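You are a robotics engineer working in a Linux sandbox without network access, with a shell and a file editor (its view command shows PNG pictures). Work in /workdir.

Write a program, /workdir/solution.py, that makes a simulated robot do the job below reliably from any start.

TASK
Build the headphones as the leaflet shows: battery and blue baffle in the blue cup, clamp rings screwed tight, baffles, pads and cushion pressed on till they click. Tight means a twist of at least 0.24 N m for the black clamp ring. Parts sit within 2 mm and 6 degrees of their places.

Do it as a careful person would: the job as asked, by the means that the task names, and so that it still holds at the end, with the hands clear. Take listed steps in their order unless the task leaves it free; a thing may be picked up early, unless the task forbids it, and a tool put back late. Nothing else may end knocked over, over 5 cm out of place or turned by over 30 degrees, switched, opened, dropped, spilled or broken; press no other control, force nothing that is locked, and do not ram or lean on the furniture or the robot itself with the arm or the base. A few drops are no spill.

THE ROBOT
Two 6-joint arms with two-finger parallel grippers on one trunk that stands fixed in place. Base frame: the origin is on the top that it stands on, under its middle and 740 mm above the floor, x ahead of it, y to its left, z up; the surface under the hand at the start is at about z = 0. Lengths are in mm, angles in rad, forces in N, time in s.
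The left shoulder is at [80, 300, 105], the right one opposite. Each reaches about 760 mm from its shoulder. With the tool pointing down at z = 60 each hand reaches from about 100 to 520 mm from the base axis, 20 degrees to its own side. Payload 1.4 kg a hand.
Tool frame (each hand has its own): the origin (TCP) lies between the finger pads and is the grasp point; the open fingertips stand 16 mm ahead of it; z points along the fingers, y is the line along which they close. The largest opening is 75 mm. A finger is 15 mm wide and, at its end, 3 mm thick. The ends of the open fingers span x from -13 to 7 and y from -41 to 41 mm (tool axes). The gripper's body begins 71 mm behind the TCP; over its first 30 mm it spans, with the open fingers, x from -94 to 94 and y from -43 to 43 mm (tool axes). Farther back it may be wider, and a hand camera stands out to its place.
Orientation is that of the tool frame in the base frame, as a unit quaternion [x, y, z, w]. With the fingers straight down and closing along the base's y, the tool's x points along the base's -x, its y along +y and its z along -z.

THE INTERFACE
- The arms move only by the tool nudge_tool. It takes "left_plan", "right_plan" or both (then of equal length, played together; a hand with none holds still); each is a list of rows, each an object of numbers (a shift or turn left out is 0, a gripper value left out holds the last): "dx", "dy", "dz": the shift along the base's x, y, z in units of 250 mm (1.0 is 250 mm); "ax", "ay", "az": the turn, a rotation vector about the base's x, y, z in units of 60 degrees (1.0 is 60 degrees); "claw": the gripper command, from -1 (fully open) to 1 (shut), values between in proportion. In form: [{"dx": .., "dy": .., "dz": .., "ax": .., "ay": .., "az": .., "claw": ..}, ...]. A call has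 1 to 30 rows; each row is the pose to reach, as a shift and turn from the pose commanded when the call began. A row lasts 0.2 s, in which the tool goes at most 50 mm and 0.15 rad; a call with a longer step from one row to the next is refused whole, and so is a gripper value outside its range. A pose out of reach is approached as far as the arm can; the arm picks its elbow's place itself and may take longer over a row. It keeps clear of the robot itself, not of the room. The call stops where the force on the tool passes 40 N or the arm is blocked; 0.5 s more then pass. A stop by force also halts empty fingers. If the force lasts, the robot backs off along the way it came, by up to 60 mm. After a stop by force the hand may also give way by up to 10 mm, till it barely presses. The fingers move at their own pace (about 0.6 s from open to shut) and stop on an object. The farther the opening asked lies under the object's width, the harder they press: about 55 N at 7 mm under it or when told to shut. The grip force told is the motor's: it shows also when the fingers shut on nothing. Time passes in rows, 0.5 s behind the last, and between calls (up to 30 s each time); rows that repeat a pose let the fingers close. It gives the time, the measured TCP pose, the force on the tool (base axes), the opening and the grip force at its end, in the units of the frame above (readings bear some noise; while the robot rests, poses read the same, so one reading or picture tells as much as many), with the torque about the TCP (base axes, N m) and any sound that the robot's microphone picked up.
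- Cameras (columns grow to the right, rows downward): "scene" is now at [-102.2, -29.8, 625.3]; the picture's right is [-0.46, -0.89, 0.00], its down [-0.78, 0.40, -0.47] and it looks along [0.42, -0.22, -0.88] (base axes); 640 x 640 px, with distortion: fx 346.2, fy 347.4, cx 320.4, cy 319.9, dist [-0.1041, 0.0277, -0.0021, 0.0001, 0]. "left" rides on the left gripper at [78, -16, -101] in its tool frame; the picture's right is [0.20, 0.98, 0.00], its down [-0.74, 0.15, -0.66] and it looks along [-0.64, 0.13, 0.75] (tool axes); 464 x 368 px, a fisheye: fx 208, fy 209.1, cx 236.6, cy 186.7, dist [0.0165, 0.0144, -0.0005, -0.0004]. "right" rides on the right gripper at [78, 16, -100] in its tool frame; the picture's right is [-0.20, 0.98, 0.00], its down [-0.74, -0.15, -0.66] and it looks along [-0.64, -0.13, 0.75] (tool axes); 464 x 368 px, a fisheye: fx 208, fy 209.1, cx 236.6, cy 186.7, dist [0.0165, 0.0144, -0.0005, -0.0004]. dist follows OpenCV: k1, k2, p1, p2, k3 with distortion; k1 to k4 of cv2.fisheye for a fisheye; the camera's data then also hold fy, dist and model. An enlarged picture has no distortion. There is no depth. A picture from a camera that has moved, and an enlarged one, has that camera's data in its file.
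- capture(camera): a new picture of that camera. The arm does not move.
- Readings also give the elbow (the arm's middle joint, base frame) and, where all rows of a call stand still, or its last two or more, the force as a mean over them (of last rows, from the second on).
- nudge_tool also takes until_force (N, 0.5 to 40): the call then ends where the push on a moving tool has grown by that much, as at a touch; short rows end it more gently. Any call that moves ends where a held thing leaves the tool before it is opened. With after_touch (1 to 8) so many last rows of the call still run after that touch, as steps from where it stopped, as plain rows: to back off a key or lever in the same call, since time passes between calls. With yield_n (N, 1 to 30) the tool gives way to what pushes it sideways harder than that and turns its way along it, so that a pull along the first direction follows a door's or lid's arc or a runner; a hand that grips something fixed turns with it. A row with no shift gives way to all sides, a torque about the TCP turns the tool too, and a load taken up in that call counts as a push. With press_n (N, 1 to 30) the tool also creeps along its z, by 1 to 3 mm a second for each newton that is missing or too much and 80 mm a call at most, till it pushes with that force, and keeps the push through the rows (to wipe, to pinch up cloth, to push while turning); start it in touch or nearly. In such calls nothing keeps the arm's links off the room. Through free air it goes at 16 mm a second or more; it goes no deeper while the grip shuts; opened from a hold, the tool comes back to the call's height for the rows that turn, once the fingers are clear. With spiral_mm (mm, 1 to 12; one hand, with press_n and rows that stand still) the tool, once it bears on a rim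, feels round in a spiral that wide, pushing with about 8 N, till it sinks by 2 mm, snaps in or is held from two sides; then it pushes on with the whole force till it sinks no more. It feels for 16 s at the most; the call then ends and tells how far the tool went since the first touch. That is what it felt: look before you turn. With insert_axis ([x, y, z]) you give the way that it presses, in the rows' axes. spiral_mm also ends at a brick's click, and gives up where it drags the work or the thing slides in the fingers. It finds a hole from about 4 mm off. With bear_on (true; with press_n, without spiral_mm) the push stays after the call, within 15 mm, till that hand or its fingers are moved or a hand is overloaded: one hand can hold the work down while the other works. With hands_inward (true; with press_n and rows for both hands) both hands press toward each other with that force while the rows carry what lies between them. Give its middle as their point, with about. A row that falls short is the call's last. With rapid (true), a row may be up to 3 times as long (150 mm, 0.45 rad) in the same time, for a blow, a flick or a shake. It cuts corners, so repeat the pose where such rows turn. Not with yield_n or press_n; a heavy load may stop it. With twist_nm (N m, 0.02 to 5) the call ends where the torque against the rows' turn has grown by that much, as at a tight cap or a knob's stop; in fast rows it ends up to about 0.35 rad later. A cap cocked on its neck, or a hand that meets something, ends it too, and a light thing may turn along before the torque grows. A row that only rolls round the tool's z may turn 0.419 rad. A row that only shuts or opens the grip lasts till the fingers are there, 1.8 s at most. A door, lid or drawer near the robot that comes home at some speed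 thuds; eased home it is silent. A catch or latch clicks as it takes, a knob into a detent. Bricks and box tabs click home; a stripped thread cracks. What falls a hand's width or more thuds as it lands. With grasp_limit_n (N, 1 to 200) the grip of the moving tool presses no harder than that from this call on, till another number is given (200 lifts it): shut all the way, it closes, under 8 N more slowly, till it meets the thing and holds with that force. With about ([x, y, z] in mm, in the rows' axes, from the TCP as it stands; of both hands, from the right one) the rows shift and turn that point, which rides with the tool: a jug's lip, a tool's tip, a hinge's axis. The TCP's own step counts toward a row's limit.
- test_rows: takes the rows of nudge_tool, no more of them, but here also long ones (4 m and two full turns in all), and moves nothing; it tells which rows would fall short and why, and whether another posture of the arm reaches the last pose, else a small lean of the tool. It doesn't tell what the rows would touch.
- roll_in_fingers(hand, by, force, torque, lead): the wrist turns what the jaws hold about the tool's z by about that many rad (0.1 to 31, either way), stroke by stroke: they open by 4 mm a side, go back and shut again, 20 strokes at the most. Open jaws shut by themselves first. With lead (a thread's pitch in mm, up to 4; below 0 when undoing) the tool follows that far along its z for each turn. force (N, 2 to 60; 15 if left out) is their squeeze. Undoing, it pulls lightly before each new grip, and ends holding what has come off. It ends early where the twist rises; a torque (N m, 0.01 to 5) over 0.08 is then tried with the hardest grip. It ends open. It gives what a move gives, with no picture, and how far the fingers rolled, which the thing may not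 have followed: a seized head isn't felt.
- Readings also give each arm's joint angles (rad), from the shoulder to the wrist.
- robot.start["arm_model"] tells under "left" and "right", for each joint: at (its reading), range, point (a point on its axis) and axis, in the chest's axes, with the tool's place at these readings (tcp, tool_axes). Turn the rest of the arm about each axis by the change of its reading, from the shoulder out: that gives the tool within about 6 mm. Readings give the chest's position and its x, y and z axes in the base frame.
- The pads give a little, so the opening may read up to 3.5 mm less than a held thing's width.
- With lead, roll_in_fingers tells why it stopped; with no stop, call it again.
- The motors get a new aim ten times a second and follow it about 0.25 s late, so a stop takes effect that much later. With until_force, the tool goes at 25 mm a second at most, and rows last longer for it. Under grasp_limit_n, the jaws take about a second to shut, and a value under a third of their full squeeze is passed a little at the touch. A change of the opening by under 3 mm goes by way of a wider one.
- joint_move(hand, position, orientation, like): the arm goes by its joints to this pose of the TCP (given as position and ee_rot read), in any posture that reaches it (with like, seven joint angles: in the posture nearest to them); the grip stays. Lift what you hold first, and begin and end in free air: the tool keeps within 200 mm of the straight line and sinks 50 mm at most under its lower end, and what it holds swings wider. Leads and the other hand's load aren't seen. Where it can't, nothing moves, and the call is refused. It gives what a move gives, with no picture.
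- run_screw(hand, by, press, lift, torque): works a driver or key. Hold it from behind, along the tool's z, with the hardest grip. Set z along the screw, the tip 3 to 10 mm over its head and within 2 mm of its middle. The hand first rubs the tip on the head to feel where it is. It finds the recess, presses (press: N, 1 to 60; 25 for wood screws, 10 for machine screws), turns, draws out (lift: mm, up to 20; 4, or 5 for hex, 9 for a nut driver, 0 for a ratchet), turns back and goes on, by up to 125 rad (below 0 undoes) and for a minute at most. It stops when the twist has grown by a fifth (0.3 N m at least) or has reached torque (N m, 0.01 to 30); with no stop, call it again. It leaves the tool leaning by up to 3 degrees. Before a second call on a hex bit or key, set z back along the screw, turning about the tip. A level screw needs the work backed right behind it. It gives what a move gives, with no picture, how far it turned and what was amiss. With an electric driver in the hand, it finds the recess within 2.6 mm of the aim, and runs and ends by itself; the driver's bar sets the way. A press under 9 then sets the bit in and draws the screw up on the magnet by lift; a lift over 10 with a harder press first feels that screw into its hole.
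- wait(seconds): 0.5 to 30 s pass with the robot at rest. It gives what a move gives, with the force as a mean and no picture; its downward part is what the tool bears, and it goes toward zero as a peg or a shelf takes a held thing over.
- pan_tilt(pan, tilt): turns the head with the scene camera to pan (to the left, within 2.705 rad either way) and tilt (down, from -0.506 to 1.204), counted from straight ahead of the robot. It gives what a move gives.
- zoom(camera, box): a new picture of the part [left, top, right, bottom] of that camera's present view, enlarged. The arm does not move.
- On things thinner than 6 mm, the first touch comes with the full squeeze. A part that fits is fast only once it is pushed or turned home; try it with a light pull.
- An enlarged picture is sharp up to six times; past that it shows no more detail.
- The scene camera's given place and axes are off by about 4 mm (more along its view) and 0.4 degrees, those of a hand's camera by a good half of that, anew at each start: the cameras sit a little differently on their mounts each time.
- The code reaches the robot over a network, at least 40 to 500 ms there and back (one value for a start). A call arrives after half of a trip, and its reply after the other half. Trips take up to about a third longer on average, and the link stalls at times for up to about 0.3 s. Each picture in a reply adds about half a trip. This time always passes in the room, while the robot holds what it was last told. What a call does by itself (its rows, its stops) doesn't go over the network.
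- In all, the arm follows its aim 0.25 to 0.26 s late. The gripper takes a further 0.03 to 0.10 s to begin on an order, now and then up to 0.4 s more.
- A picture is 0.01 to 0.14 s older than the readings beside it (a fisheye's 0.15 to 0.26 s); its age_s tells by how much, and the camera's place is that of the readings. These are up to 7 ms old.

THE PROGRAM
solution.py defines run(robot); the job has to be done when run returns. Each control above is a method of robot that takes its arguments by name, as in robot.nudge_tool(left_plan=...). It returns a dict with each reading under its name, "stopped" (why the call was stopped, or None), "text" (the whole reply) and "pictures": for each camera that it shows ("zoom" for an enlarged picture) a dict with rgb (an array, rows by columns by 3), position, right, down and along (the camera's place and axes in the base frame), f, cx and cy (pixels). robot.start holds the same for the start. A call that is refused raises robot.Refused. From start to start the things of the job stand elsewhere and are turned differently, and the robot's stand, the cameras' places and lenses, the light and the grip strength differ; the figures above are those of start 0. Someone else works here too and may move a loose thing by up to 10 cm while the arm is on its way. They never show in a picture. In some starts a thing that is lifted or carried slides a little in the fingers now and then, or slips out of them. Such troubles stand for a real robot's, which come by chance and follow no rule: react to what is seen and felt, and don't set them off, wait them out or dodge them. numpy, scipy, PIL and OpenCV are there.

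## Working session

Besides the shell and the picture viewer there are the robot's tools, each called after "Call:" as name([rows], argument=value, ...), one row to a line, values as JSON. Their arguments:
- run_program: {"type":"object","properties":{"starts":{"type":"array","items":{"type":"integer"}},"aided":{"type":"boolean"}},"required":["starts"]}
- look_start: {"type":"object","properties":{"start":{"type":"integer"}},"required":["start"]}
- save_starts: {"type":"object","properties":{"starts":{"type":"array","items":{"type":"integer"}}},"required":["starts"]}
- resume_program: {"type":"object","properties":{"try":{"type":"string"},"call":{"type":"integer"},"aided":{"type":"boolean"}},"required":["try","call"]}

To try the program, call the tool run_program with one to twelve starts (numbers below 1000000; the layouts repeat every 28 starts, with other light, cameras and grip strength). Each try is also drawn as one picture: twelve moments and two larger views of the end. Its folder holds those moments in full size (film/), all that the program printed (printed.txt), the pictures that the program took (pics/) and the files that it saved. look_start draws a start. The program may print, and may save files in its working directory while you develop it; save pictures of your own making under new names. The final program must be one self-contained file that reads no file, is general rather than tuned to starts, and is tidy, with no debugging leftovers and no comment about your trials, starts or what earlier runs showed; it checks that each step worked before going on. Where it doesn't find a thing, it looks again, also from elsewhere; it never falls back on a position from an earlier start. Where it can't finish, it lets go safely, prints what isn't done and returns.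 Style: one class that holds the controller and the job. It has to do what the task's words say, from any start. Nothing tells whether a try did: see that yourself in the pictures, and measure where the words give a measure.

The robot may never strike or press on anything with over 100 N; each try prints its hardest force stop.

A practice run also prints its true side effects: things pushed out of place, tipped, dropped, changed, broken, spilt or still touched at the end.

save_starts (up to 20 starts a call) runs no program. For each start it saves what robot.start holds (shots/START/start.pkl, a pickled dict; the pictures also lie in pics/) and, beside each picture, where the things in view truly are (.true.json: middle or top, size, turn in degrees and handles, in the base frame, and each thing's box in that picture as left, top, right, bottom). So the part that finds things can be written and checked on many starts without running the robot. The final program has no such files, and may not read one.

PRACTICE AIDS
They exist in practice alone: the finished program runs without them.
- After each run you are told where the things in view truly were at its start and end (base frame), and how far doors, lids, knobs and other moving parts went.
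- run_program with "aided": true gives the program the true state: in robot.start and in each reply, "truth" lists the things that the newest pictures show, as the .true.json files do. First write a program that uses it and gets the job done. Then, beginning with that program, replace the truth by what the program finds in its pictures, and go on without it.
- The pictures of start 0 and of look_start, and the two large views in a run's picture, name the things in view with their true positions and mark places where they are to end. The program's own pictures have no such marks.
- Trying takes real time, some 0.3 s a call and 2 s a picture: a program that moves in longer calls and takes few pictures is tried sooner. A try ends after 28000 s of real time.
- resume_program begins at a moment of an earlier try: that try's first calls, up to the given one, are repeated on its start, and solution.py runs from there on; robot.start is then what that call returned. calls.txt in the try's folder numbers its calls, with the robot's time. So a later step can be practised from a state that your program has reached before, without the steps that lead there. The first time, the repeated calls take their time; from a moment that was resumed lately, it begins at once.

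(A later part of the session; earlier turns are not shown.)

```bash
cd /workdir; cat src/10_math.py src/20_shape.py src/25_parts.py
```

```text
"""Builds the headphones of the leaflet with two arms, guided by the head camera and the hand cameras.

Every part is described by a few solids.  Fitting their outlines to a picture gives its pose.  The fixed cups
calibrate the arms, so all motion is planned in true poses.  Lengths are in mm, angles in rad.
"""
from types import SimpleNamespace as Record

import cv2
import numpy as np
from numpy import pi
from numpy.linalg import inv, norm
from scipy.spatial.transform import Rotation


# ---------------------------------------------------------------- poses

def pose(shift=(0, 0, 0), turn=(0, 0, 0)):
    """4x4 pose from a shift and a rotation vector."""
    T = np.eye(4)
    T[:3, :3] = cv2.Rodrigues(np.array(turn, float))[0]
    T[:3, 3] = shift
    return T


def axes_pose(origin, axes):
    """4x4 pose from an origin and three nearly orthogonal axes."""
    u, _, v = np.linalg.svd(np.array(axes, float).T)
    T = pose(origin)
    T[:3, :3] = u @ v
    return T


def twist(T):
    """Shift and rotation vector of poses, as six numbers each."""
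    sine = (T[..., [2, 0, 1], [1, 2, 0]] - T[..., [1, 2, 0], [2, 0, 1]]) / 2
    cosine = (T[..., 0, 0] + T[..., 1, 1] + T[..., 2, 2] - 1) / 2
    return np.concatenate([T[..., :3, 3], unit(sine) * np.arctan2(norm(sine, axis=-1), cosine)[..., None]], -1)


def change(old, new):
    """Shift and turn, in the base's axes, that take one pose to another."""
    step = twist(new @ inv(old))
    step[..., :3] = new[..., :3, 3] - old[..., :3, 3]
    return step


def moved(T, step):
    """The pose after such a shift and turn."""
    return pose(T[:3, 3] + step[:3], step[3:]) @ pose(-T[:3, 3]) @ T


def yaw(angle):
    return pose(turn=(0, 0, angle))


def tilt(T):
    """Angle of the z axes of poses from upright."""
    return np.arccos(np.clip(T[..., 2, 2], -1, 1))


def carry(T, points):
    """Points moved by a pose (or by each of several poses)."""
    return points @ np.swapaxes(T[..., :3, :3], -1, -2) + (T[:3, 3] if T.ndim == 2 else T[..., None, :3, 3])


def unit(v):
    return v / (norm(v, axis=-1, keepdims=True) + 1e-12)


def dot(a, b):
    return (a * b).sum(-1)


def wrap(angle):
    return (angle + pi) % (2 * pi) - pi


def spread(*sigmas):
    """Covariance of independent errors."""
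    return np.diag(np.square(np.array(sigmas, float)))


# ---------------------------------------------------------------- shapes

ALL, TOP, OUTER, INNER_TOP, OUTER_TOP = (0, 0, 0), (0, 0, 1), (1, 0, 0), (-1, 0, 1), (1, 0, 1)


def block(x, y, z, tint=(0, 0, 0), edges=ALL, rho=0.):
    """A solid box with its edges rounded by rho.  edges names the faces whose edges show (None: no edge does)."""
    return Record(round=False, at=(0, 0), box=np.array([x, y, z], float), tint=tint, rho=rho, edges=edges)


def hoop(r, z, tint=(0, 0, 0), edges=ALL, rho=0., span=pi, at=(0, 0)):
    """A solid ring (a disc if r is one number), or an arc of +-span of one, round the upright axis through at."""
    r = r if np.ndim(r) else (-r, r)
    return Record(round=True, at=at, box=np.array([r, (-span, span), z], float), tint=tint, rho=rho, edges=edges)


def edge_samples(solid, pitch=3.):
    """Rows of (point, tangent, the two face normals, rounding) along the edges of a solid."""
    middle, half = solid.box.mean(1), np.diff(solid.box)[:, 0] / 2
    scale = np.array([1, solid.box[0, 1] if solid.round else 1, 1])
    closed = solid.round and half[1] >= pi
    core = np.maximum(half - solid.rho / scale * [1, not closed, 1], 0)
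    for along in [1] if closed else range(3):
        a, b = [k for k in range(3) if k != along]
        count = int(np.ceil(2 * core[along] * scale[along] / pitch - .01))
        for sa, sb in (-1, -1), (-1, 1), (1, -1), (1, 1):
            corner = np.zeros(3)
            corner[[a, b]] = sa, sb
            points = np.tile(middle + corner * core, (count, 1))
            points[:, along] += core[along] * ((2 * np.arange(count) + 1) / max(count, 1) - 1)
            if solid.edges is None or corner @ solid.edges < np.abs(solid.edges).sum():
                continue
            for u, v, z in points:
                if solid.round and u <= 0:
                    continue
                c, s = (np.cos(v), np.sin(v)) if solid.round else (1, 0)
                frame = np.array([[c, s, 0], [-s, c, 0], [0, 0, 1]])
                point = [solid.at[0] + u * c, solid.at[1] + u * s, z] if solid.round else [u, v, z]
                yield np.r_[point, frame[along], sa * frame[a], sb * frame[b], solid.rho]


def shape(*solids):
    edges = np.array([row for solid in solids for row in edge_samples(solid)]).reshape(-1, 13)
    reach = max(norm(s.at) + norm(abs(s.box[:1 if s.round else 2]).max(1)) for s in solids)
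    return Record(solids=solids, edges=edges, tints=np.array([s.tint for s in solids], float), reach=reach)


def distances(model, points):
    """Signed distance of the points from each solid of a shape (first axis: the solids)."""
    px, py, z = np.moveaxis(points, -1, 0).astype(np.float32)
    out = []
    for solid in model.solids:
        x, y = px - solid.at[0], py - solid.at[1]
        r = np.sqrt(x * x + y * y)
        (mu, mv, mz), (hu, hv, hz) = solid.box.mean(1).tolist(), (np.diff(solid.box)[:, 0] / 2).tolist()
        gaps = [abs((r if solid.round else x) - mu) - hu, abs(z - mz) - hz]
        if not solid.round:
            gaps.append(abs(y - mv) - hv)
        elif hv < pi:
            gaps.append((abs(np.arctan2(y, x)) - hv) * r)
        gaps = np.array(gaps) + np.float32(solid.rho)
        out.append(np.sqrt((np.maximum(gaps, 0) ** 2).sum(0)) + np.minimum(gaps.max(0), 0) - solid.rho)
    return np.array(out)


# ---------------------------------------------------------------- the kit, the board and the hand

BROWN, GOLD, GREEN, ORANGE = (1, 0, -1), (.5, .5, -1), (-1, 1, 0), (1, .3, -1.3)
WHITE, BLACK, GREY = (.6, .6, .6), (-.6, -.6, -.6), (0, 0, 0)
TINT = {'blue': (-1, 0, 1), 'red': (1, -.5, -.5)}
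BOARD_TOP = 12
CUP_AT = {'blue': (-70, 66, 0), 'red': (-70, -66, 0)}       # from the middle of the frame, on the board
APEX_AT = (115.3, 0, 0)


def cup_shape(tint):
    return shape(hoop((37, 39.9), (21.6, 22.2), tint, TOP), hoop((37.1, 44), (3, 21.5), BLACK, None),
                 hoop((40, 41.9), (21, 30), BLACK, None), hoop((41.2, 41.9), (21, 31), BLACK, OUTER_TOP),
                 hoop((41.9, 43), (25, 31), WHITE, None), hoop((42, 46.1), (14, 25.6), WHITE, OUTER_TOP),
                 hoop(38, (0, 3.1), BLACK, None))


def baffle_shape(tint):
    return shape(hoop((19, 40), (1.3, 3.2), tint, OUTER), hoop((20.45, 23.5), (2, 10.1), tint, TOP),
                 hoop((17.95, 21), (.1, 8), tint, (-1, 0, 0)))


CUP = {colour: cup_shape(tint) for colour, tint in TINT.items()}
POCKET = shape(*[block((x - .9, x + .9), (-20.3, 20.3), (3, 5.5), edges=TOP) for x in (-14.4, 14.4)],
               *[block((-15.3, 15.3), (y - .9, y + .9), (3, 5.5), edges=TOP) for y in (-19.4, 19.4)],
               *[hoop(2, (3, 18), edges=None, at=(x, y)) for x in (-18, 18) for y in (-18, 18)])
BAND = shape(hoop((78.3, 82.1), (0, 26.2), WHITE, TOP, span=1.2, at=(-80.3, 0)))
BOARD = shape(block((-183, 167), (-400, 400), (-12, 0)))
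FIXTURES = shape(*[hoop((46, 60), (0, 22), at=at[:2]) for at in CUP_AT.values()],
                 *[block((-24, 60), (y - 10, y + 10), (0, 27)) for y in (-72, 72)],
                 *[hoop(24, (0, 8), at=(-130, y)) for y in (-280, 280)],
                 *[hoop(19, (0, 7), at=(-50, y)) for y in (-288, 288)])

ARC = dict(span=.588, at=(-80.3, 0))


def kind(model, seat, entry, grips, symmetry=24, seat_yaw=0.):
    """seat: height of its place over the board; entry: how far above that it may first touch something;
    grips: (pose of the point between the fingertips, whose y they close along; width gripped)."""
    box = np.array([f(model.edges[:, :3] + s * model.edges[:, 12:], axis=0) for f, s in ((np.min, -1), (np.max, 1))])
    return Record(model=model, seat=seat, entry=entry, grips=grips, symmetry=symmetry, seat_yaw=seat_yaw,
                  middle=box.mean(0), radius=(box[1] - box[0])[:2].max() / 2, height=box[1, 2])


def across(widths, *heights):
    """Grips through the middle of a part, along its y and then along its x."""
    return [(pose((0, 0, z)) @ yaw(k * pi / 2), w) for z in heights for k, w in enumerate(widths)]


KINDS = {
    'battery': kind(shape(block((-18, 18), (-13, 13), (0, 9), rho=1.3),
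                          block((-18.02, -12), (-13.02, 13.02), (0, 9.02), ORANGE, None, 1.3),
                          block((-17, -12), (-12, 12), (8.5, 9.03), ORANGE, OUTER_TOP)),
                    3.1, 2.4, across((26, 36, 26, 36), 3.2), 1, -pi / 2),
    'module': kind(shape(block((-18, 18), (-13, 13), (0, 1.6), GREEN, TOP),
                         block((-11.8, 11.8), (-11.8, 11.8), (1.6, 9), GOLD, TOP)),
                   3.1, 2.4, across((23.6, 23.6), 3.2), 2, -pi / 2),
    'felt': kind(shape(hoop(22, (0, 8.2), GOLD, rho=1.5)), 12.1, 6, across([44], 2)),
    'blue baffle': kind(baffle_shape(TINT['blue']), 22.2, 9, across([47], 4.6)),
    'red baffle': kind(baffle_shape(TINT['red']), 22.2, 9, across([47], 4.6)),
    'driver': kind(shape(hoop((18.05, 19.35), (6, 16.2), BLACK, OUTER, .65), hoop(17.95, (9, 15), GOLD, TOP),
                         hoop((18, 19), (10, 16.2), BLACK, INNER_TOP), hoop(18.5, (6.2, 9), BLACK, None),
                         hoop(15, (0, 6.2), GOLD, None)), 23.6, 3, across([40], 11)),
    'grille': kind(shape(hoop(22.1, (0, 5.3))), 34.9, 5, across([45], 0)),
    'ring': kind(shape(hoop((24, 26.5), (0, 13.5), BLACK, (1, 0, -1)), hoop((17, 25.8), (13, 15), BLACK, TOP)),
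                 27.2, 13, across([54], 4.5)),
    'pad': kind(shape(hoop((29.3, 47.3), (4.9, 31.2), BROWN, rho=8.8), hoop((38, 45.8), (8, 16), BROWN, None),
                      hoop((44, 45.8), (0, 8), edges=OUTER)), 25.6, 19,
                [(pose((0, y, 19)), 18) for y in (38.3, -38.3)]),
    'cushion': kind(shape(hoop((67.3, 77.8), (0, 30.6), BROWN, rho=2.1, **ARC),
                          hoop((83.9, 86.5), (7.8, 31), BROWN, rho=.9, **ARC),
                          hoop((76.8, 85.5), (28, 31), BROWN, TOP, .9, **ARC)),
                    0, 27, [(pose((-80.3, 0, 14)) @ yaw(a) @ pose((76.9, 0, 0)) @ yaw(b), 19.2)
                            for a in (0, -.25, .25) for b in (pi / 2, -pi / 2)], 1),
}

TIP = np.array([.5, 0, 16])                                 # the middle between the fingertips, in tool axes
TIP_OUTLINE = np.array([(5.9, 6, -1.3), (5.95, 2.9, 15.7), (5.95, 0, 15.7), (-4.85, 0, 15.7), (-16.5, 0, 2.7)])


def grip_pose(grip, pitch):
    """Pose of the tool at a grip, leaning by pitch about the closing line, its lowest corner at the grip's height."""
    return grip @ pose((0, 0, 5.5 * abs(np.sin(pitch))), (0, pi - pitch, 0)) @ pose(-TIP)


def finger_section(h):
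    """A finger's range in x, and its thickness, h above its tip."""
    return -5 - .88 * h, 6 + .12 * h, np.maximum(3 + .18 * h, .5 * h - 2.5)


def hand_distance(points, opening):
    """About the distance of points, given in tool axes, from the fingers and the gripper's body."""
    x, y, h = points[..., 0], abs(points[..., 1]) - opening / 2, TIP[2] - points[..., 2]
    back, front, thickness = finger_section(h)
    fingers = np.max([(back - x) * .75, x - front, -y, y - thickness, -h], 0)
    return np.minimum(fingers, np.maximum(75 - h, x - 15))


def hand_points(opening):
    """Points on the fingers, the gripper's body, the camera and the wrist, in tool axes."""
    points = []
    for h in 0, 3, 7, 12, 18, 26, 36, 50:
        back, front, thickness = finger_section(h)
        points += [(x, side * (opening / 2 + y), TIP[2] - h) for x in np.linspace(back, front, 3 + h // 8)
                   for y in (0, thickness) for side in (1, -1)]
    points += [(x, y, z) for x in (-94, -40, 15) for y in (-70, 0, 70) for z in (-62, -100)]
    points += [(x, y, z) for x in (62, 94) for y in (-32, 32) for z in (-82, -120)]
    points += [(-44 + x, y, z) for x, y in ((42, 0), (-42, 0), (0, 42), (0, -42)) for z in (-150, -200, -260)]
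    return np.array(points, float)


def tip_outline(opening):
    """Outline rows of both fingertips, in tool axes."""
    rows = []
    for side in 1, -1:
        corners = (TIP_OUTLINE + [0, opening / 2, 0]) * [1, side, 1]
        for a, b, count in zip(corners[:-1], corners[1:], (14, 3, 8, 12)):
            rows += [np.r_[p, unit(a - b) * side, unit(np.array(BLACK))] for p in np.linspace(a, b, count + 2)[1:-1]]
    return np.array(rows)
```

```bash
cd /workdir; cat src/30_vision.py src/40_kin.py
```

```text
# ---------------------------------------------------------------- vision

RAY = np.array([.4, .8, 1.3, 2, 3, 4.5, 6.5, 9, 12, 15, 18, 21, 25, 29, 34, 40, 48, 58, 70])
RAY = np.r_[-RAY[::-1], 0, RAY]


def project(view, points):
    """Pixels of world points in a view."""
    x, y, z = np.moveaxis(carry(inv(view.pose), points), -1, 0)
    lens = view.lens
    if lens.get('model') == 'fisheye':
        r = np.hypot(x, y) + 1e-9
        angle = np.arctan2(r, z)
        gain = angle * np.polyval([*lens['dist'][::-1], 1], angle ** 2) / r
        x, y = x * gain, y * gain
    else:
        x, y = x / np.maximum(z, 1), y / np.maximum(z, 1)
    if lens.get('model') == 'radial':
        k1, k2, p1, p2, k3 = lens['dist']
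        r2 = np.minimum(x * x + y * y, 2.5)
        gain = np.polyval([k3, k2, k1, 1], r2)
        x, y = x * gain + 2 * p1 * x * y + p2 * (r2 + 2 * x * x), y * gain + p1 * (r2 + 2 * y * y) + 2 * p2 * x * y
    return np.stack([lens['f'] * x + lens['cx'], lens.get('fy', lens['f']) * y + lens['cy']], -1)


def sample(image, pixels):
    flat = pixels.astype(np.float32).reshape(-1, pixels.shape[-2], 2)
    values = cv2.remap(image, flat[..., 0], flat[..., 1], cv2.INTER_LINEAR, borderMode=cv2.BORDER_REPLICATE)
    return values.reshape(pixels.shape[:-1] + image.shape[2:])


def in_frame(view, pixels, margin=3):
    return ((pixels > margin) & (pixels < np.array(view.rgb.shape[1::-1]) - 1 - margin)).all(-1)


def unblocked(view, points):
    """Which world points none of the view's blockers (signed distance functions) hides."""
    toward = unit(view.pose[:3, 3] - points)
    rays = points[:, None] + toward[:, None] * np.r_[1.5:60:2.5, 60:130:5][:, None]
    free = np.ones(len(points), bool)
    for blocker in view.blockers:
        free &= blocker(rays).min(1) > .4
    return free


def outline(view, model, T, most=400):
    """The edges of a shape at pose T that show: rows of (point, tangent, colour step across the edge)."""
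    edges = model.edges[np.linspace(0, len(model.edges) - 1, min(len(model.edges), 2 * most)).astype(int)]
    core, tangent, face1, face2, rho = np.split(edges, [3, 6, 9, 12], axis=1)
    sight = unit(core - carry(inv(T), view.pose[:3, 3]))
    side = unit(np.cross(tangent, sight))
    flip = np.where(dot(side, face1 + face2) < 0, -1, 1)[:, None]
    side, tangent = side * flip, tangent * flip
    keep = (rho[:, 0] == 0) | (np.minimum(dot(side, face1), dot(side, face2)) > -.02)
    point, tangent, side, sight = (core + rho * side)[keep], tangent[keep], side[keep], sight[keep]
    rays = (point[:, None] + side[:, None] * np.array([[-.5], [.06], [.5]]))[:, :, None]
    gaps = distances(model, rays + sight[:, None, None] * RAY[:, None])
    inside = gaps.min(0) < 0
    first, hit = inside.argmax(-1), inside.any(-1)
    tint = model.tints[np.take_along_axis(gaps.argmin(0), first[..., None], -1)[..., 0]] * hit[..., None]
    rows = np.c_[point, tangent, unit(tint[:, 0] - tint[:, 2])][~hit[:, 1] | (RAY[first[:, 1]] > -.7)]
    world = carry(T, rows[:, :3])
    return rows[in_frame(view, project(view, world)) & unblocked(view, world)]


def edge_pixels(view, rows, T):
    """Pixels of outline rows, and the unit normals there that point away from the solid."""
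    pixels = project(view, carry(T, rows[:, :3]))
    along = unit(project(view, carry(T, rows[:, :3] + .1 * rows[:, 3:6])) - pixels)
    return pixels, np.c_[along[:, 1], -along[:, 0]]


def contrast(step, expected):
    """How strongly a colour step agrees with the expected one (any step counts where none is expected)."""
    return np.where(expected.any(-1), dot(step, expected), norm(step, axis=-1) * .58)


def find_edges(view, rows, T, reach):
    """The best edge within reach pixels of each outline point: its pixel, its normal, and whether there is one."""
    pixels, normal = edge_pixels(view, rows, T)
    offsets = np.arange(-reach - 1.5, reach + 1.51, .5)
    colours = sample(view.rgb, pixels[:, None] + offsets[:, None] * normal[:, None])
    strength = contrast(colours[:, :-2] - colours[:, 2:], rows[:, None, 6:9])
    before, here, after = strength[:, :-2], strength[:, 1:-1], strength[:, 2:]
    offsets = offsets[2:-2]
    peaks = np.maximum(here, 0) * ((here >= before) & (here >= after))
    best = np.arange(len(rows)), (np.sqrt(peaks) * np.exp(-(offsets / reach) ** 2 / 2)).argmax(1)
    bend = np.minimum(before[best] - 2 * here[best] + after[best], -1e-6)
    offset = offsets[best[1]] + .5 * np.clip(.5 * (before[best] - after[best]) / bend, -1, 1)
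    return pixels + offset[:, None] * normal, normal, peaks[best] > 1.5


def fit(view, model, start, prior, reaches=(8, 5, 3, 2, 1.5), mean=None, most=400):
    """Refines the pose of a shape on the edges of a view.  prior is the covariance of its twist about mean."""
    mean = start if mean is None else mean
    x, weight = twist(inv(mean) @ start), inv(prior)
    nudges = np.diag([.01] * 3 + [1e-4] * 3)
    for turn, reach in enumerate(reaches):
        T = mean @ pose(x[:3], x[3:])
        if turn % 2 == 0:
            rows = model(view, T) if callable(model) else outline(view, model, T, most)
        if len(rows) < 12:
            return Record(pose=start, score=0., count=0, info=np.zeros((6, 6)))
        found, normal, ok = find_edges(view, rows, T, reach)
        trials = np.array([carry(mean @ pose(y[:3], y[3:]), rows[ok, :3]) for y in [x, *(x + nudges)]])
        misses = dot(project(view, trials) - found[ok], normal[ok])
        miss, slope = misses[0], (misses[1:] - misses[0]).T / np.diag(nudges)
        for width in reach, reach / 2, reach / 4, reach / 4:
            trust = 1 / (1 + (miss / max(width, .4)) ** 2) / max(width, 1) ** 2
            info = slope.T @ (slope * trust[:, None])
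            step = -np.linalg.solve(info + weight, slope.T @ (trust * miss) + weight @ x)
            x, miss = x + step, miss + slope @ step
    count = (abs(miss) < .8).sum()
    return Record(pose=mean @ pose(x[:3], x[3:]), score=count / len(rows), count=count, info=info)


def slide(view, model, T, reach):
    """The pose, shifted across the line of sight by up to reach pixels, at which the outline meets most edges."""
    rows = model(view, T) if callable(model) else outline(view, model, T, 110)
    if len(rows) < 12:
        return T
    stride = max(1, round(reach / 25))
    soft = cv2.GaussianBlur(view.rgb, (0, 0), max(1.2, stride))
    pixels, normal = edge_pixels(view, rows, T)
    steps = np.arange(-reach, reach + .1, stride)
    shifts = np.stack(np.meshgrid(steps, steps), -1).reshape(-1, 1, 2)
    step = sample(soft, pixels + shifts - stride * normal) - sample(soft, pixels + shifts + stride * normal)
    shift = shifts[np.clip(contrast(step, rows[:, 6:9]), -8, 8).sum(1).argmax(), 0]
    middle = carry(T, rows[:, :3].mean(0))
    sight = unit(middle - view.pose[:3, 3])
    across = view.pose[:3, :2].T - np.outer(view.pose[:3, :2].T @ sight, sight)
    slope = (project(view, middle + across) - project(view, middle)).T
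    return pose(np.linalg.solve(slope, shift) @ across) @ T


# ---------------------------------------------------------------- kinematics

JOINTS = [0, 1, 3, 4, 5, 6]                                 # the real ones among the seven angles read
SLACK = np.array([5, 12, 12, 6, 6, 6]) * 1e-3               # how far friction keeps each joint behind its command
LEVER = np.array([1, 1, 1, 150, 150, 150])                  # weighs turns against shifts


def make_chain(model, chest):
    points, axes = np.array(model['point'])[JOINTS] + chest, unit(np.array(model['axis'], float)[JOINTS])
    screws = np.zeros((6, 4, 4))
    screws[:, :3, :3] = np.cross(np.eye(3), axes[:, None])
    screws[:, :3, 3] = np.cross(points, axes)
    return Record(points=points, axes=axes, screws=screws, at=np.array(model['at'])[JOINTS], base=points[0, :2],
                  limits=np.array(model['range'])[JOINTS], tool=axes_pose(model['tcp'] + chest, model['tool_axes']))


def forward(chain, q, jacobian=False):
    """Tool poses at joint angles (one set or many)."""
    angles = (np.asarray(q) - chain.at)[..., None, None]
    links = np.eye(4) + np.sin(angles) * chain.screws + (1 - np.cos(angles)) * (chain.screws @ chain.screws)
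    for joint in range(1, 6):
        links[..., joint, :, :] = links[..., joint - 1, :, :] @ links[..., joint, :, :]
    T = links[..., 5, :, :] @ chain.tool
    if not jacobian:
        return T
    axes = dot(links[..., :3, :3], chain.axes[:, None])
    points = dot(links[..., :3, :3], chain.points[:, None]) + links[..., :3, 3]
    return T, np.swapaxes(np.concatenate([np.cross(axes, T[..., None, :3, 3] - points), axes], -1), -1, -2)


def inverse(chain, T, q=None):
    """Joint angles for tool poses, and how far they stay inside their limits (below 0: out of reach)."""
    rounds = 14 if q is None else 7
    if q is None:
        x, y = np.moveaxis(T[..., :2, 3] - 130 * T[..., :2, 2] - chain.base, -1, 0)
        q = np.zeros(x.shape + (6,)) + [0, .6, 1.2, 1, pi / 2, 0]
        q[..., 0] = np.arctan2(y, x) * np.sign(chain.axes[0, 2])
    for _ in range(rounds):
        here, slope = forward(chain, q, True)
        miss, slope = change(here, T) * LEVER, slope * LEVER[:, None]
        back = np.swapaxes(slope, -1, -2)
        step = np.linalg.solve(back @ slope + 10 * np.eye(6), back @ miss[..., None])[..., 0]
        q = q + step / np.maximum(1, abs(step).max(-1, keepdims=True) / .6)
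    room = np.minimum(q - chain.limits[:, 0], chain.limits[:, 1] - q).min(-1)
    return q, np.where(norm(miss, axis=-1) < .5, room, -1)
```

```bash
cd /workdir; cat src/50_arm.py src/60_plan.py
```

```text
# ---------------------------------------------------------------- the controller and the job

class Setback(Exception):
    """A step didn't work; it is tried anew from a fresh look."""


class HeadphoneBuilder:
    # An arm's error is: joint offsets (6), a shift of its base (3), and a local rest at the tool (6).
    ERROR_SIGMAS = [.015] * 3 + [.05] * 3 + [5, 5, 3] + [.7] * 3 + [.003] * 3

    def __init__(self, robot):
        self.robot = robot
        self.readings = robot.start
        self.sounds = ''
        self.arms = [self.make_arm(name, side) for name, side in (('left', 1), ('right', -1))]
        self.read(robot.start)
        self.frame = None
        self.parts = []

    def make_arm(self, name, side):
        start = self.robot.start
        chain = make_chain(start['arm_model'][name], np.array(start['chest position']))
        lens = start['pictures'][name]
        mount = inv(self.read_pose(name)) @ axes_pose(lens['position'], [lens[k] for k in ('right', 'down', 'along')])
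        tie = np.eye(15)                    # the base shift makes up for most of what the offsets do to the tool
        tie[6:9, :6] = -forward(chain, chain.at, True)[1][:3]
        return Record(name=name, side=side, chain=chain, lens=lens, mount=mount, error=np.zeros(15),
                      doubt=tie @ spread(*self.ERROR_SIGMAS) @ tie.T, aim=None, adrift=True, q=None,
                      lead=np.zeros(6), opening=75., held=None)

    # ------------------------------------------------------------ readings

    def read_pose(self, name):
        turn = Rotation.from_quat(self.readings[name + '_ee_rot']).as_rotvec()
        return pose(self.readings[name + '_position'], turn)

    def read(self, reply):
        """Takes in a reply.  The tool's position is told more finely than the joints, so it refines them."""
        self.readings = reply
        for arm in self.arms:
            q = np.array(reply[arm.name + '_joint angles'])[JOINTS]
            here, slope = forward(arm.chain, q, True)
            arm.q = q + np.linalg.pinv(slope[:3]) @ (reply[arm.name + '_position'] - here[:3, 3])
            arm.opening = reply[arm.name + '_grip_width']

    def call(self, control, **arguments):
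        reply = getattr(self.robot, control)(**arguments)
        if 'left_position' in reply:
            self.read(reply)
            self.sounds += reply['text']
        return reply

    def tool(self, arm, q=None, error=None):
        """True pose of the tool at joint readings."""
        q, error = arm.q if q is None else q, arm.error if error is None else error
        return pose(error[6:9]) @ forward(arm.chain, q + error[:6]) @ pose(error[9:12], error[12:])

    def joints(self, arm, T, near=None):
        """Joint readings at which the tool truly has the poses T, and the room left to the joints' limits."""
        error = arm.error
        T = pose(-error[6:9]) @ T @ inv(pose(error[9:12], error[12:]))
        q, room = inverse(arm.chain, T, None if near is None else near + error[:6])
        q = q - error[:6]
        return q, np.minimum(room, np.minimum(q - arm.chain.limits[:, 0], arm.chain.limits[:, 1] - q).min(-1))

    # ------------------------------------------------------------ motion

    def rows(self, arm, poses):
        steps = change(arm.aim, poses) / ([250] * 3 + [pi / 3] * 3)
        return [dict(zip(('dx', 'dy', 'dz', 'ax', 'ay', 'az'), step.tolist())) for step in steps]

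    def anchor(self, arm):
        """Makes the commanded pose known again, where the arm is; only in free air."""
        T = forward(arm.chain, arm.q)
        self.call('joint_move', hand=arm.name, position=T[:3, 3].tolist(),
                  orientation=Rotation.from_matrix(T[:3, :3]).as_quat().tolist())
        arm.aim, arm.adrift = T, False

    def command(self, arm, commands, opening=None, **options):
        """Plays joint commands, one to a row.  Tells whether the arm went through them all."""
        poses = []
        for T in forward(arm.chain, np.clip(commands, *(arm.chain.limits + [.004, -.004]).T)):
            last = poses[-1] if poses else arm.aim
            step = change(last, T)
            count = int(max(norm(step[:3]) / 48, norm(step[3:]) / .145)) + 1
            poses += [moved(last, step * (k + 1) / count) for k in range(count)]
        while poses:
            turned = norm(change(arm.aim, np.array(poses[:30]))[:, 3:], axis=1)
            count = int(np.cumprod(turned < 2.7).sum())
            rows = self.rows(arm, np.array(poses[:count]))
            if opening is not None:
                rows[0]['claw'] = float(1 - np.clip(opening, 0, 75) / 37.5)
            reply = self.call('nudge_tool', **{arm.name + '_plan': rows}, **options)
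            arm.aim, poses = poses[count - 1], poses[count:]
            if reply['stopped'] or any('out of reach' in key for key in reply):
                arm.aim, arm.adrift = forward(arm.chain, arm.q), True
                return False
        return True

    def follow(self, arm, path, opening=None, **options):
        """Takes the joints along a path, each led by as much as friction holds it back."""
        commands, last = [], arm.q
        for q in path:
            arm.lead = np.clip(arm.lead + (q - last) / .0008, -1, 1)
            commands.append(q + arm.lead * SLACK * .7)
            last = q
        return self.command(arm, np.array(commands), opening, **options)

    def line(self, arm, start, end, speed, near):
        """Joint path of a straight move at speed mm a row, slowing at its end."""
        step = change(start, end)
        count = int(np.ceil(norm(step * LEVER) / speed * 1.5))
        shares = np.sin(np.arange(1, count + 1) / count * pi / 2)
        return self.joints(arm, np.array([moved(start, step * share) for share in shares]), near)[0]

    def glide(self, arm, T, speed=12, opening=None, **options):
        return self.follow(arm, self.line(arm, self.tool(arm), T, speed, arm.q), opening, **options)

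    def route(self, arm, goal, height, start=None):
        """Joint path up to a height of the tool, across and down to the joint angles goal."""
        start = arm.q if start is None else start
        ends = self.tool(arm, np.array([start, goal]))
        raised = ends.copy()
        raised[:, 2, 3] = np.maximum(ends[:, 2, 3], height)
        tops = np.clip(self.joints(arm, raised, np.array([start, goal]))[0], *(arm.chain.limits + [.02, -.02]).T)
        between = np.linspace(*tops, 20)
        lengths = norm(change(self.tool(arm, between[:-1]), self.tool(arm, between[1:])) * LEVER * [1, 1, 1, 2, 2, 2],
                       axis=1)
        count = int(lengths.sum() / 36 * 1.3) + 1
        shares = np.arange(1, count + 1) / count
        shares = (shares + (1 - np.cos(shares * pi)) / 2) / 2
        across = tops[0] + shares[:, None] * (tops[1] - tops[0])
        level = self.tool(arm, across)
        level[:, 2, 3] = raised[0, 2, 3] + shares * (raised[1, 2, 3] - raised[0, 2, 3])
        across, room = self.joints(arm, level, across)
        up, down = (np.linspace(a, b, 2 + int(rise / 20))[1:] for a, b, rise in
                    zip((start, tops[1]), (tops[0], goal), (raised - ends)[:, 2, 3]))
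        return np.clip(np.vstack([up, across, down]), *(arm.chain.limits + [.02, -.02]).T)

    def travel(self, arm, T, height, opening=None):
        """Goes to a tool pose by way of free air."""
        goal, room = self.joints(arm, T)
        if room < 0 or not self.follow(arm, self.route(arm, goal, height), opening):
            raise Setback(f'the {arm.name} arm did not get to its goal')
        if arm.adrift:
            self.anchor(arm)

    def settle(self, arm, T, tolerance=.4, tries=4):
        """Creeps to a tool pose until the fingertips are within tolerance of their place."""
        goal = self.joints(arm, T, arm.q)[0]
        for _ in range(tries):
            miss = carry(self.tool(arm), TIP) - carry(T, TIP)
            if norm(miss * [1, 1, .6]) < tolerance:
                return True
            self.follow(arm, [goal, goal])
        return False

    def jaws(self, arm, opening, **options):
        """Moves the fingers alone."""
        row = {'claw': float(1 - np.clip(opening, 0, 75) / 37.5)}
        return self.call('nudge_tool', **{arm.name + '_plan': [row]}, **options)

    # ------------------------------------------------------------ looking

    def look(self, arm, point=None, radius=None):
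        """A picture from a hand: all of it, or enlarged on a ball round a point."""
        T = self.tool(arm)
        view = Record(lens=arm.lens, pose=T @ arm.mount, rgb=arm.lens['rgb'])
        view = self.picture(arm.name, view, point, radius)
        opening = arm.opening
        view.blockers = [lambda points: hand_distance(carry(inv(T), points), opening) - .6]
        return view

    def picture(self, camera, view, point, radius):
        if point is None:
            lens = self.call('capture', camera=camera)['pictures'][camera]
        else:
            size = np.array(view.rgb.shape[1::-1])
            half = min(radius * view.lens['f'] / norm(point - view.pose[:3, 3]), size.min() / 2)
            middle = np.clip(project(view, point), half, size - half)
            box = np.r_[middle - half, middle + half].round().astype(int).tolist()
            lens = self.call('zoom', camera=camera, box=box)['pictures']['zoom']
        rgb = cv2.GaussianBlur(lens['rgb'].astype(np.float32), (0, 0), .7)
        return Record(lens=lens, pose=view.pose, rgb=rgb, blockers=[])

    def find_fingers(self, arm):
        """Corrects the camera's place on the hand by where it sees the open fingertips."""
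        T = self.tool(arm)
        view = self.look(arm, carry(T, np.array([0, 0, 8.])), 52)
        rows = tip_outline(75)
        found = fit(view, lambda *_: rows, slide(view, lambda *_: rows, T, 30), spread(3, 3, 3, .003, .003, .003),
                    (5, 3, 2, 1.5), mean=T)
        if found.score > .7:
            arm.mount = inv(found.pose) @ view.pose
        return found.score > .7

    def fix(self, arm, view, model, T, reach=0, least=.6):
        """Corrects an arm's error by where a view of it shows a fixed shape whose true pose is T."""
        def seeming(error):
            return twist(inv(T) @ self.tool(arm) @ inv(self.tool(arm, error=error)) @ T)

        slope = np.array([seeming(arm.error + 1e-4 * step) for step in np.eye(15)]).T / 1e-4
        prior = slope @ arm.doubt @ slope.T
        starts = [T]
        if reach:
            starts.append(slide(view, model, T, reach))
        found = max((fit(view, model, start, prior * 4, mean=T) for start in starts), key=lambda f: f.score)
        if found.score < least or found.count < 30:
            return False
        found = fit(view, model, found.pose, prior, (2, 1.5), mean=T)
        gain = arm.doubt @ slope.T @ inv(prior)
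        arm.error = arm.error + gain @ twist(inv(T) @ found.pose)
        arm.doubt = arm.doubt - gain @ (prior - inv(inv(prior) + found.info)) @ gain.T
        view.pose = self.tool(arm) @ arm.mount
        return True

    def forget(self, arm, share=1.):
        """The local part of an arm's error changes as the arm moves: lets go of a share of it."""
        keep = np.r_[np.ones(9), np.full(6, 1 - share)]
        arm.error = arm.error * keep
        arm.doubt = arm.doubt * np.outer(keep, keep) + spread(*self.ERROR_SIGMAS) * (1 - keep ** 2)

    def cup_pose(self, colour):
        return self.frame @ pose(CUP_AT[colour])

    # ------------------------------------------------------------ planning

    def seat_pose(self, part, colour):
        at = CUP_AT[colour] if colour else APEX_AT
        return self.frame @ pose(at) @ pose((0, 0, part.kind.seat), (0, 0, part.kind.seat_yaw))

    def obstacles(self, but=None):
        """Shapes and poses of everything on the board."""
        things = [(FIXTURES, self.frame), (BAND, self.frame @ pose(APEX_AT))]
        things += [(model, self.cup_pose(colour)) for colour in CUP for model in (CUP[colour], POCKET)]
        return things + [(part.kind.model, part.pose) for part in self.parts if part is not but]

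    def clearance(self, points, but=None):
        """Least distances of sets of points from the table and the board, and from the things on them."""
        ground = np.minimum(points[..., 2], distances(BOARD, carry(inv(self.frame), points))[0]).min(-1)
        gaps = np.full(points.shape[:-1], 20.)
        low = points[..., 2] < 100
        for model, T in self.obstacles(but):
            local = carry(inv(T), points[low])
            near = norm(local[:, :2], axis=1) < model.reach + 20
            gap = np.full(len(local), 20.)
            gap[near] = distances(model, local[near]).min(0)
            gaps[low] = np.minimum(gaps[low], gap)
        return ground, gaps.min(-1)

    def strain(self, arm, poses, rise, opening, but=None, snug=False):
        """How awkward tool poses are to take, coming from rise mm higher (inf: impossible)."""
        q, room = self.joints(arm, poses)
        room = np.minimum(room, self.joints(arm, pose((0, 0, rise)) @ poses, q)[1])
        cost = np.full(len(poses), np.inf)
        ok = room > .04
        if ok.any():
            points = carry(poses[ok], hand_points(opening))
            ground, gap = self.clearance(points, but)
            near = norm(points[..., :2] - arm.chain.base, axis=-1).min(-1)
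            out = norm(poses[ok, :2, 3] - arm.chain.base, axis=-1)
            cost[ok] = np.where((ground > .5) & (gap > (.2 if snug else 1.2)) & (near > 45), 0, np.inf)
            cost[ok] += (np.maximum(0, 6 - gap) / (4 if snug else 2)) ** 2 + (np.maximum(0, 130 - near) / 30) ** 2
            cost[ok] += (np.maximum(0, .25 - room[ok]) / .15) ** 2 + (tilt(poses[ok] @ pose(turn=(pi, 0, 0))) / .4) ** 2
            cost[ok] += (np.maximum(0, out - 380) / 80) ** 2 + (q[ok, 5] / 2.5) ** 2
        return cost

    def turns(self, part):
        """The turns that leave a part as it is."""
        return np.array([yaw(2 * pi * k / part.kind.symmetry) for k in range(part.kind.symmetry)])

    def options(self, part, goal, pitches, arms=None):
        """Ways to pick a part up and set it down at goal, best first."""
        turns, found = self.turns(part), []
        for arm in arms or self.arms:
            for grip, width in part.kind.grips:
                holds = np.array([turn @ grip_pose(grip, pitch) for pitch in pitches for turn in turns])
                picks = self.strain(arm, part.pose @ holds, 40, width + 10, part).reshape(len(pitches), -1)
                if picks.min() < np.inf:
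                    places = self.strain(arm, goal @ holds, part.kind.entry + 14, width + 3, part, True)
                    costs = (picks + places.reshape(len(pitches), -1).min(1, keepdims=True)).ravel()
                    found += [Record(arm=arm, hold=hold, width=width, cost=cost)
                              for hold, cost in zip(holds, costs) if cost < np.inf]
        return sorted(found, key=lambda option: option.cost)
```

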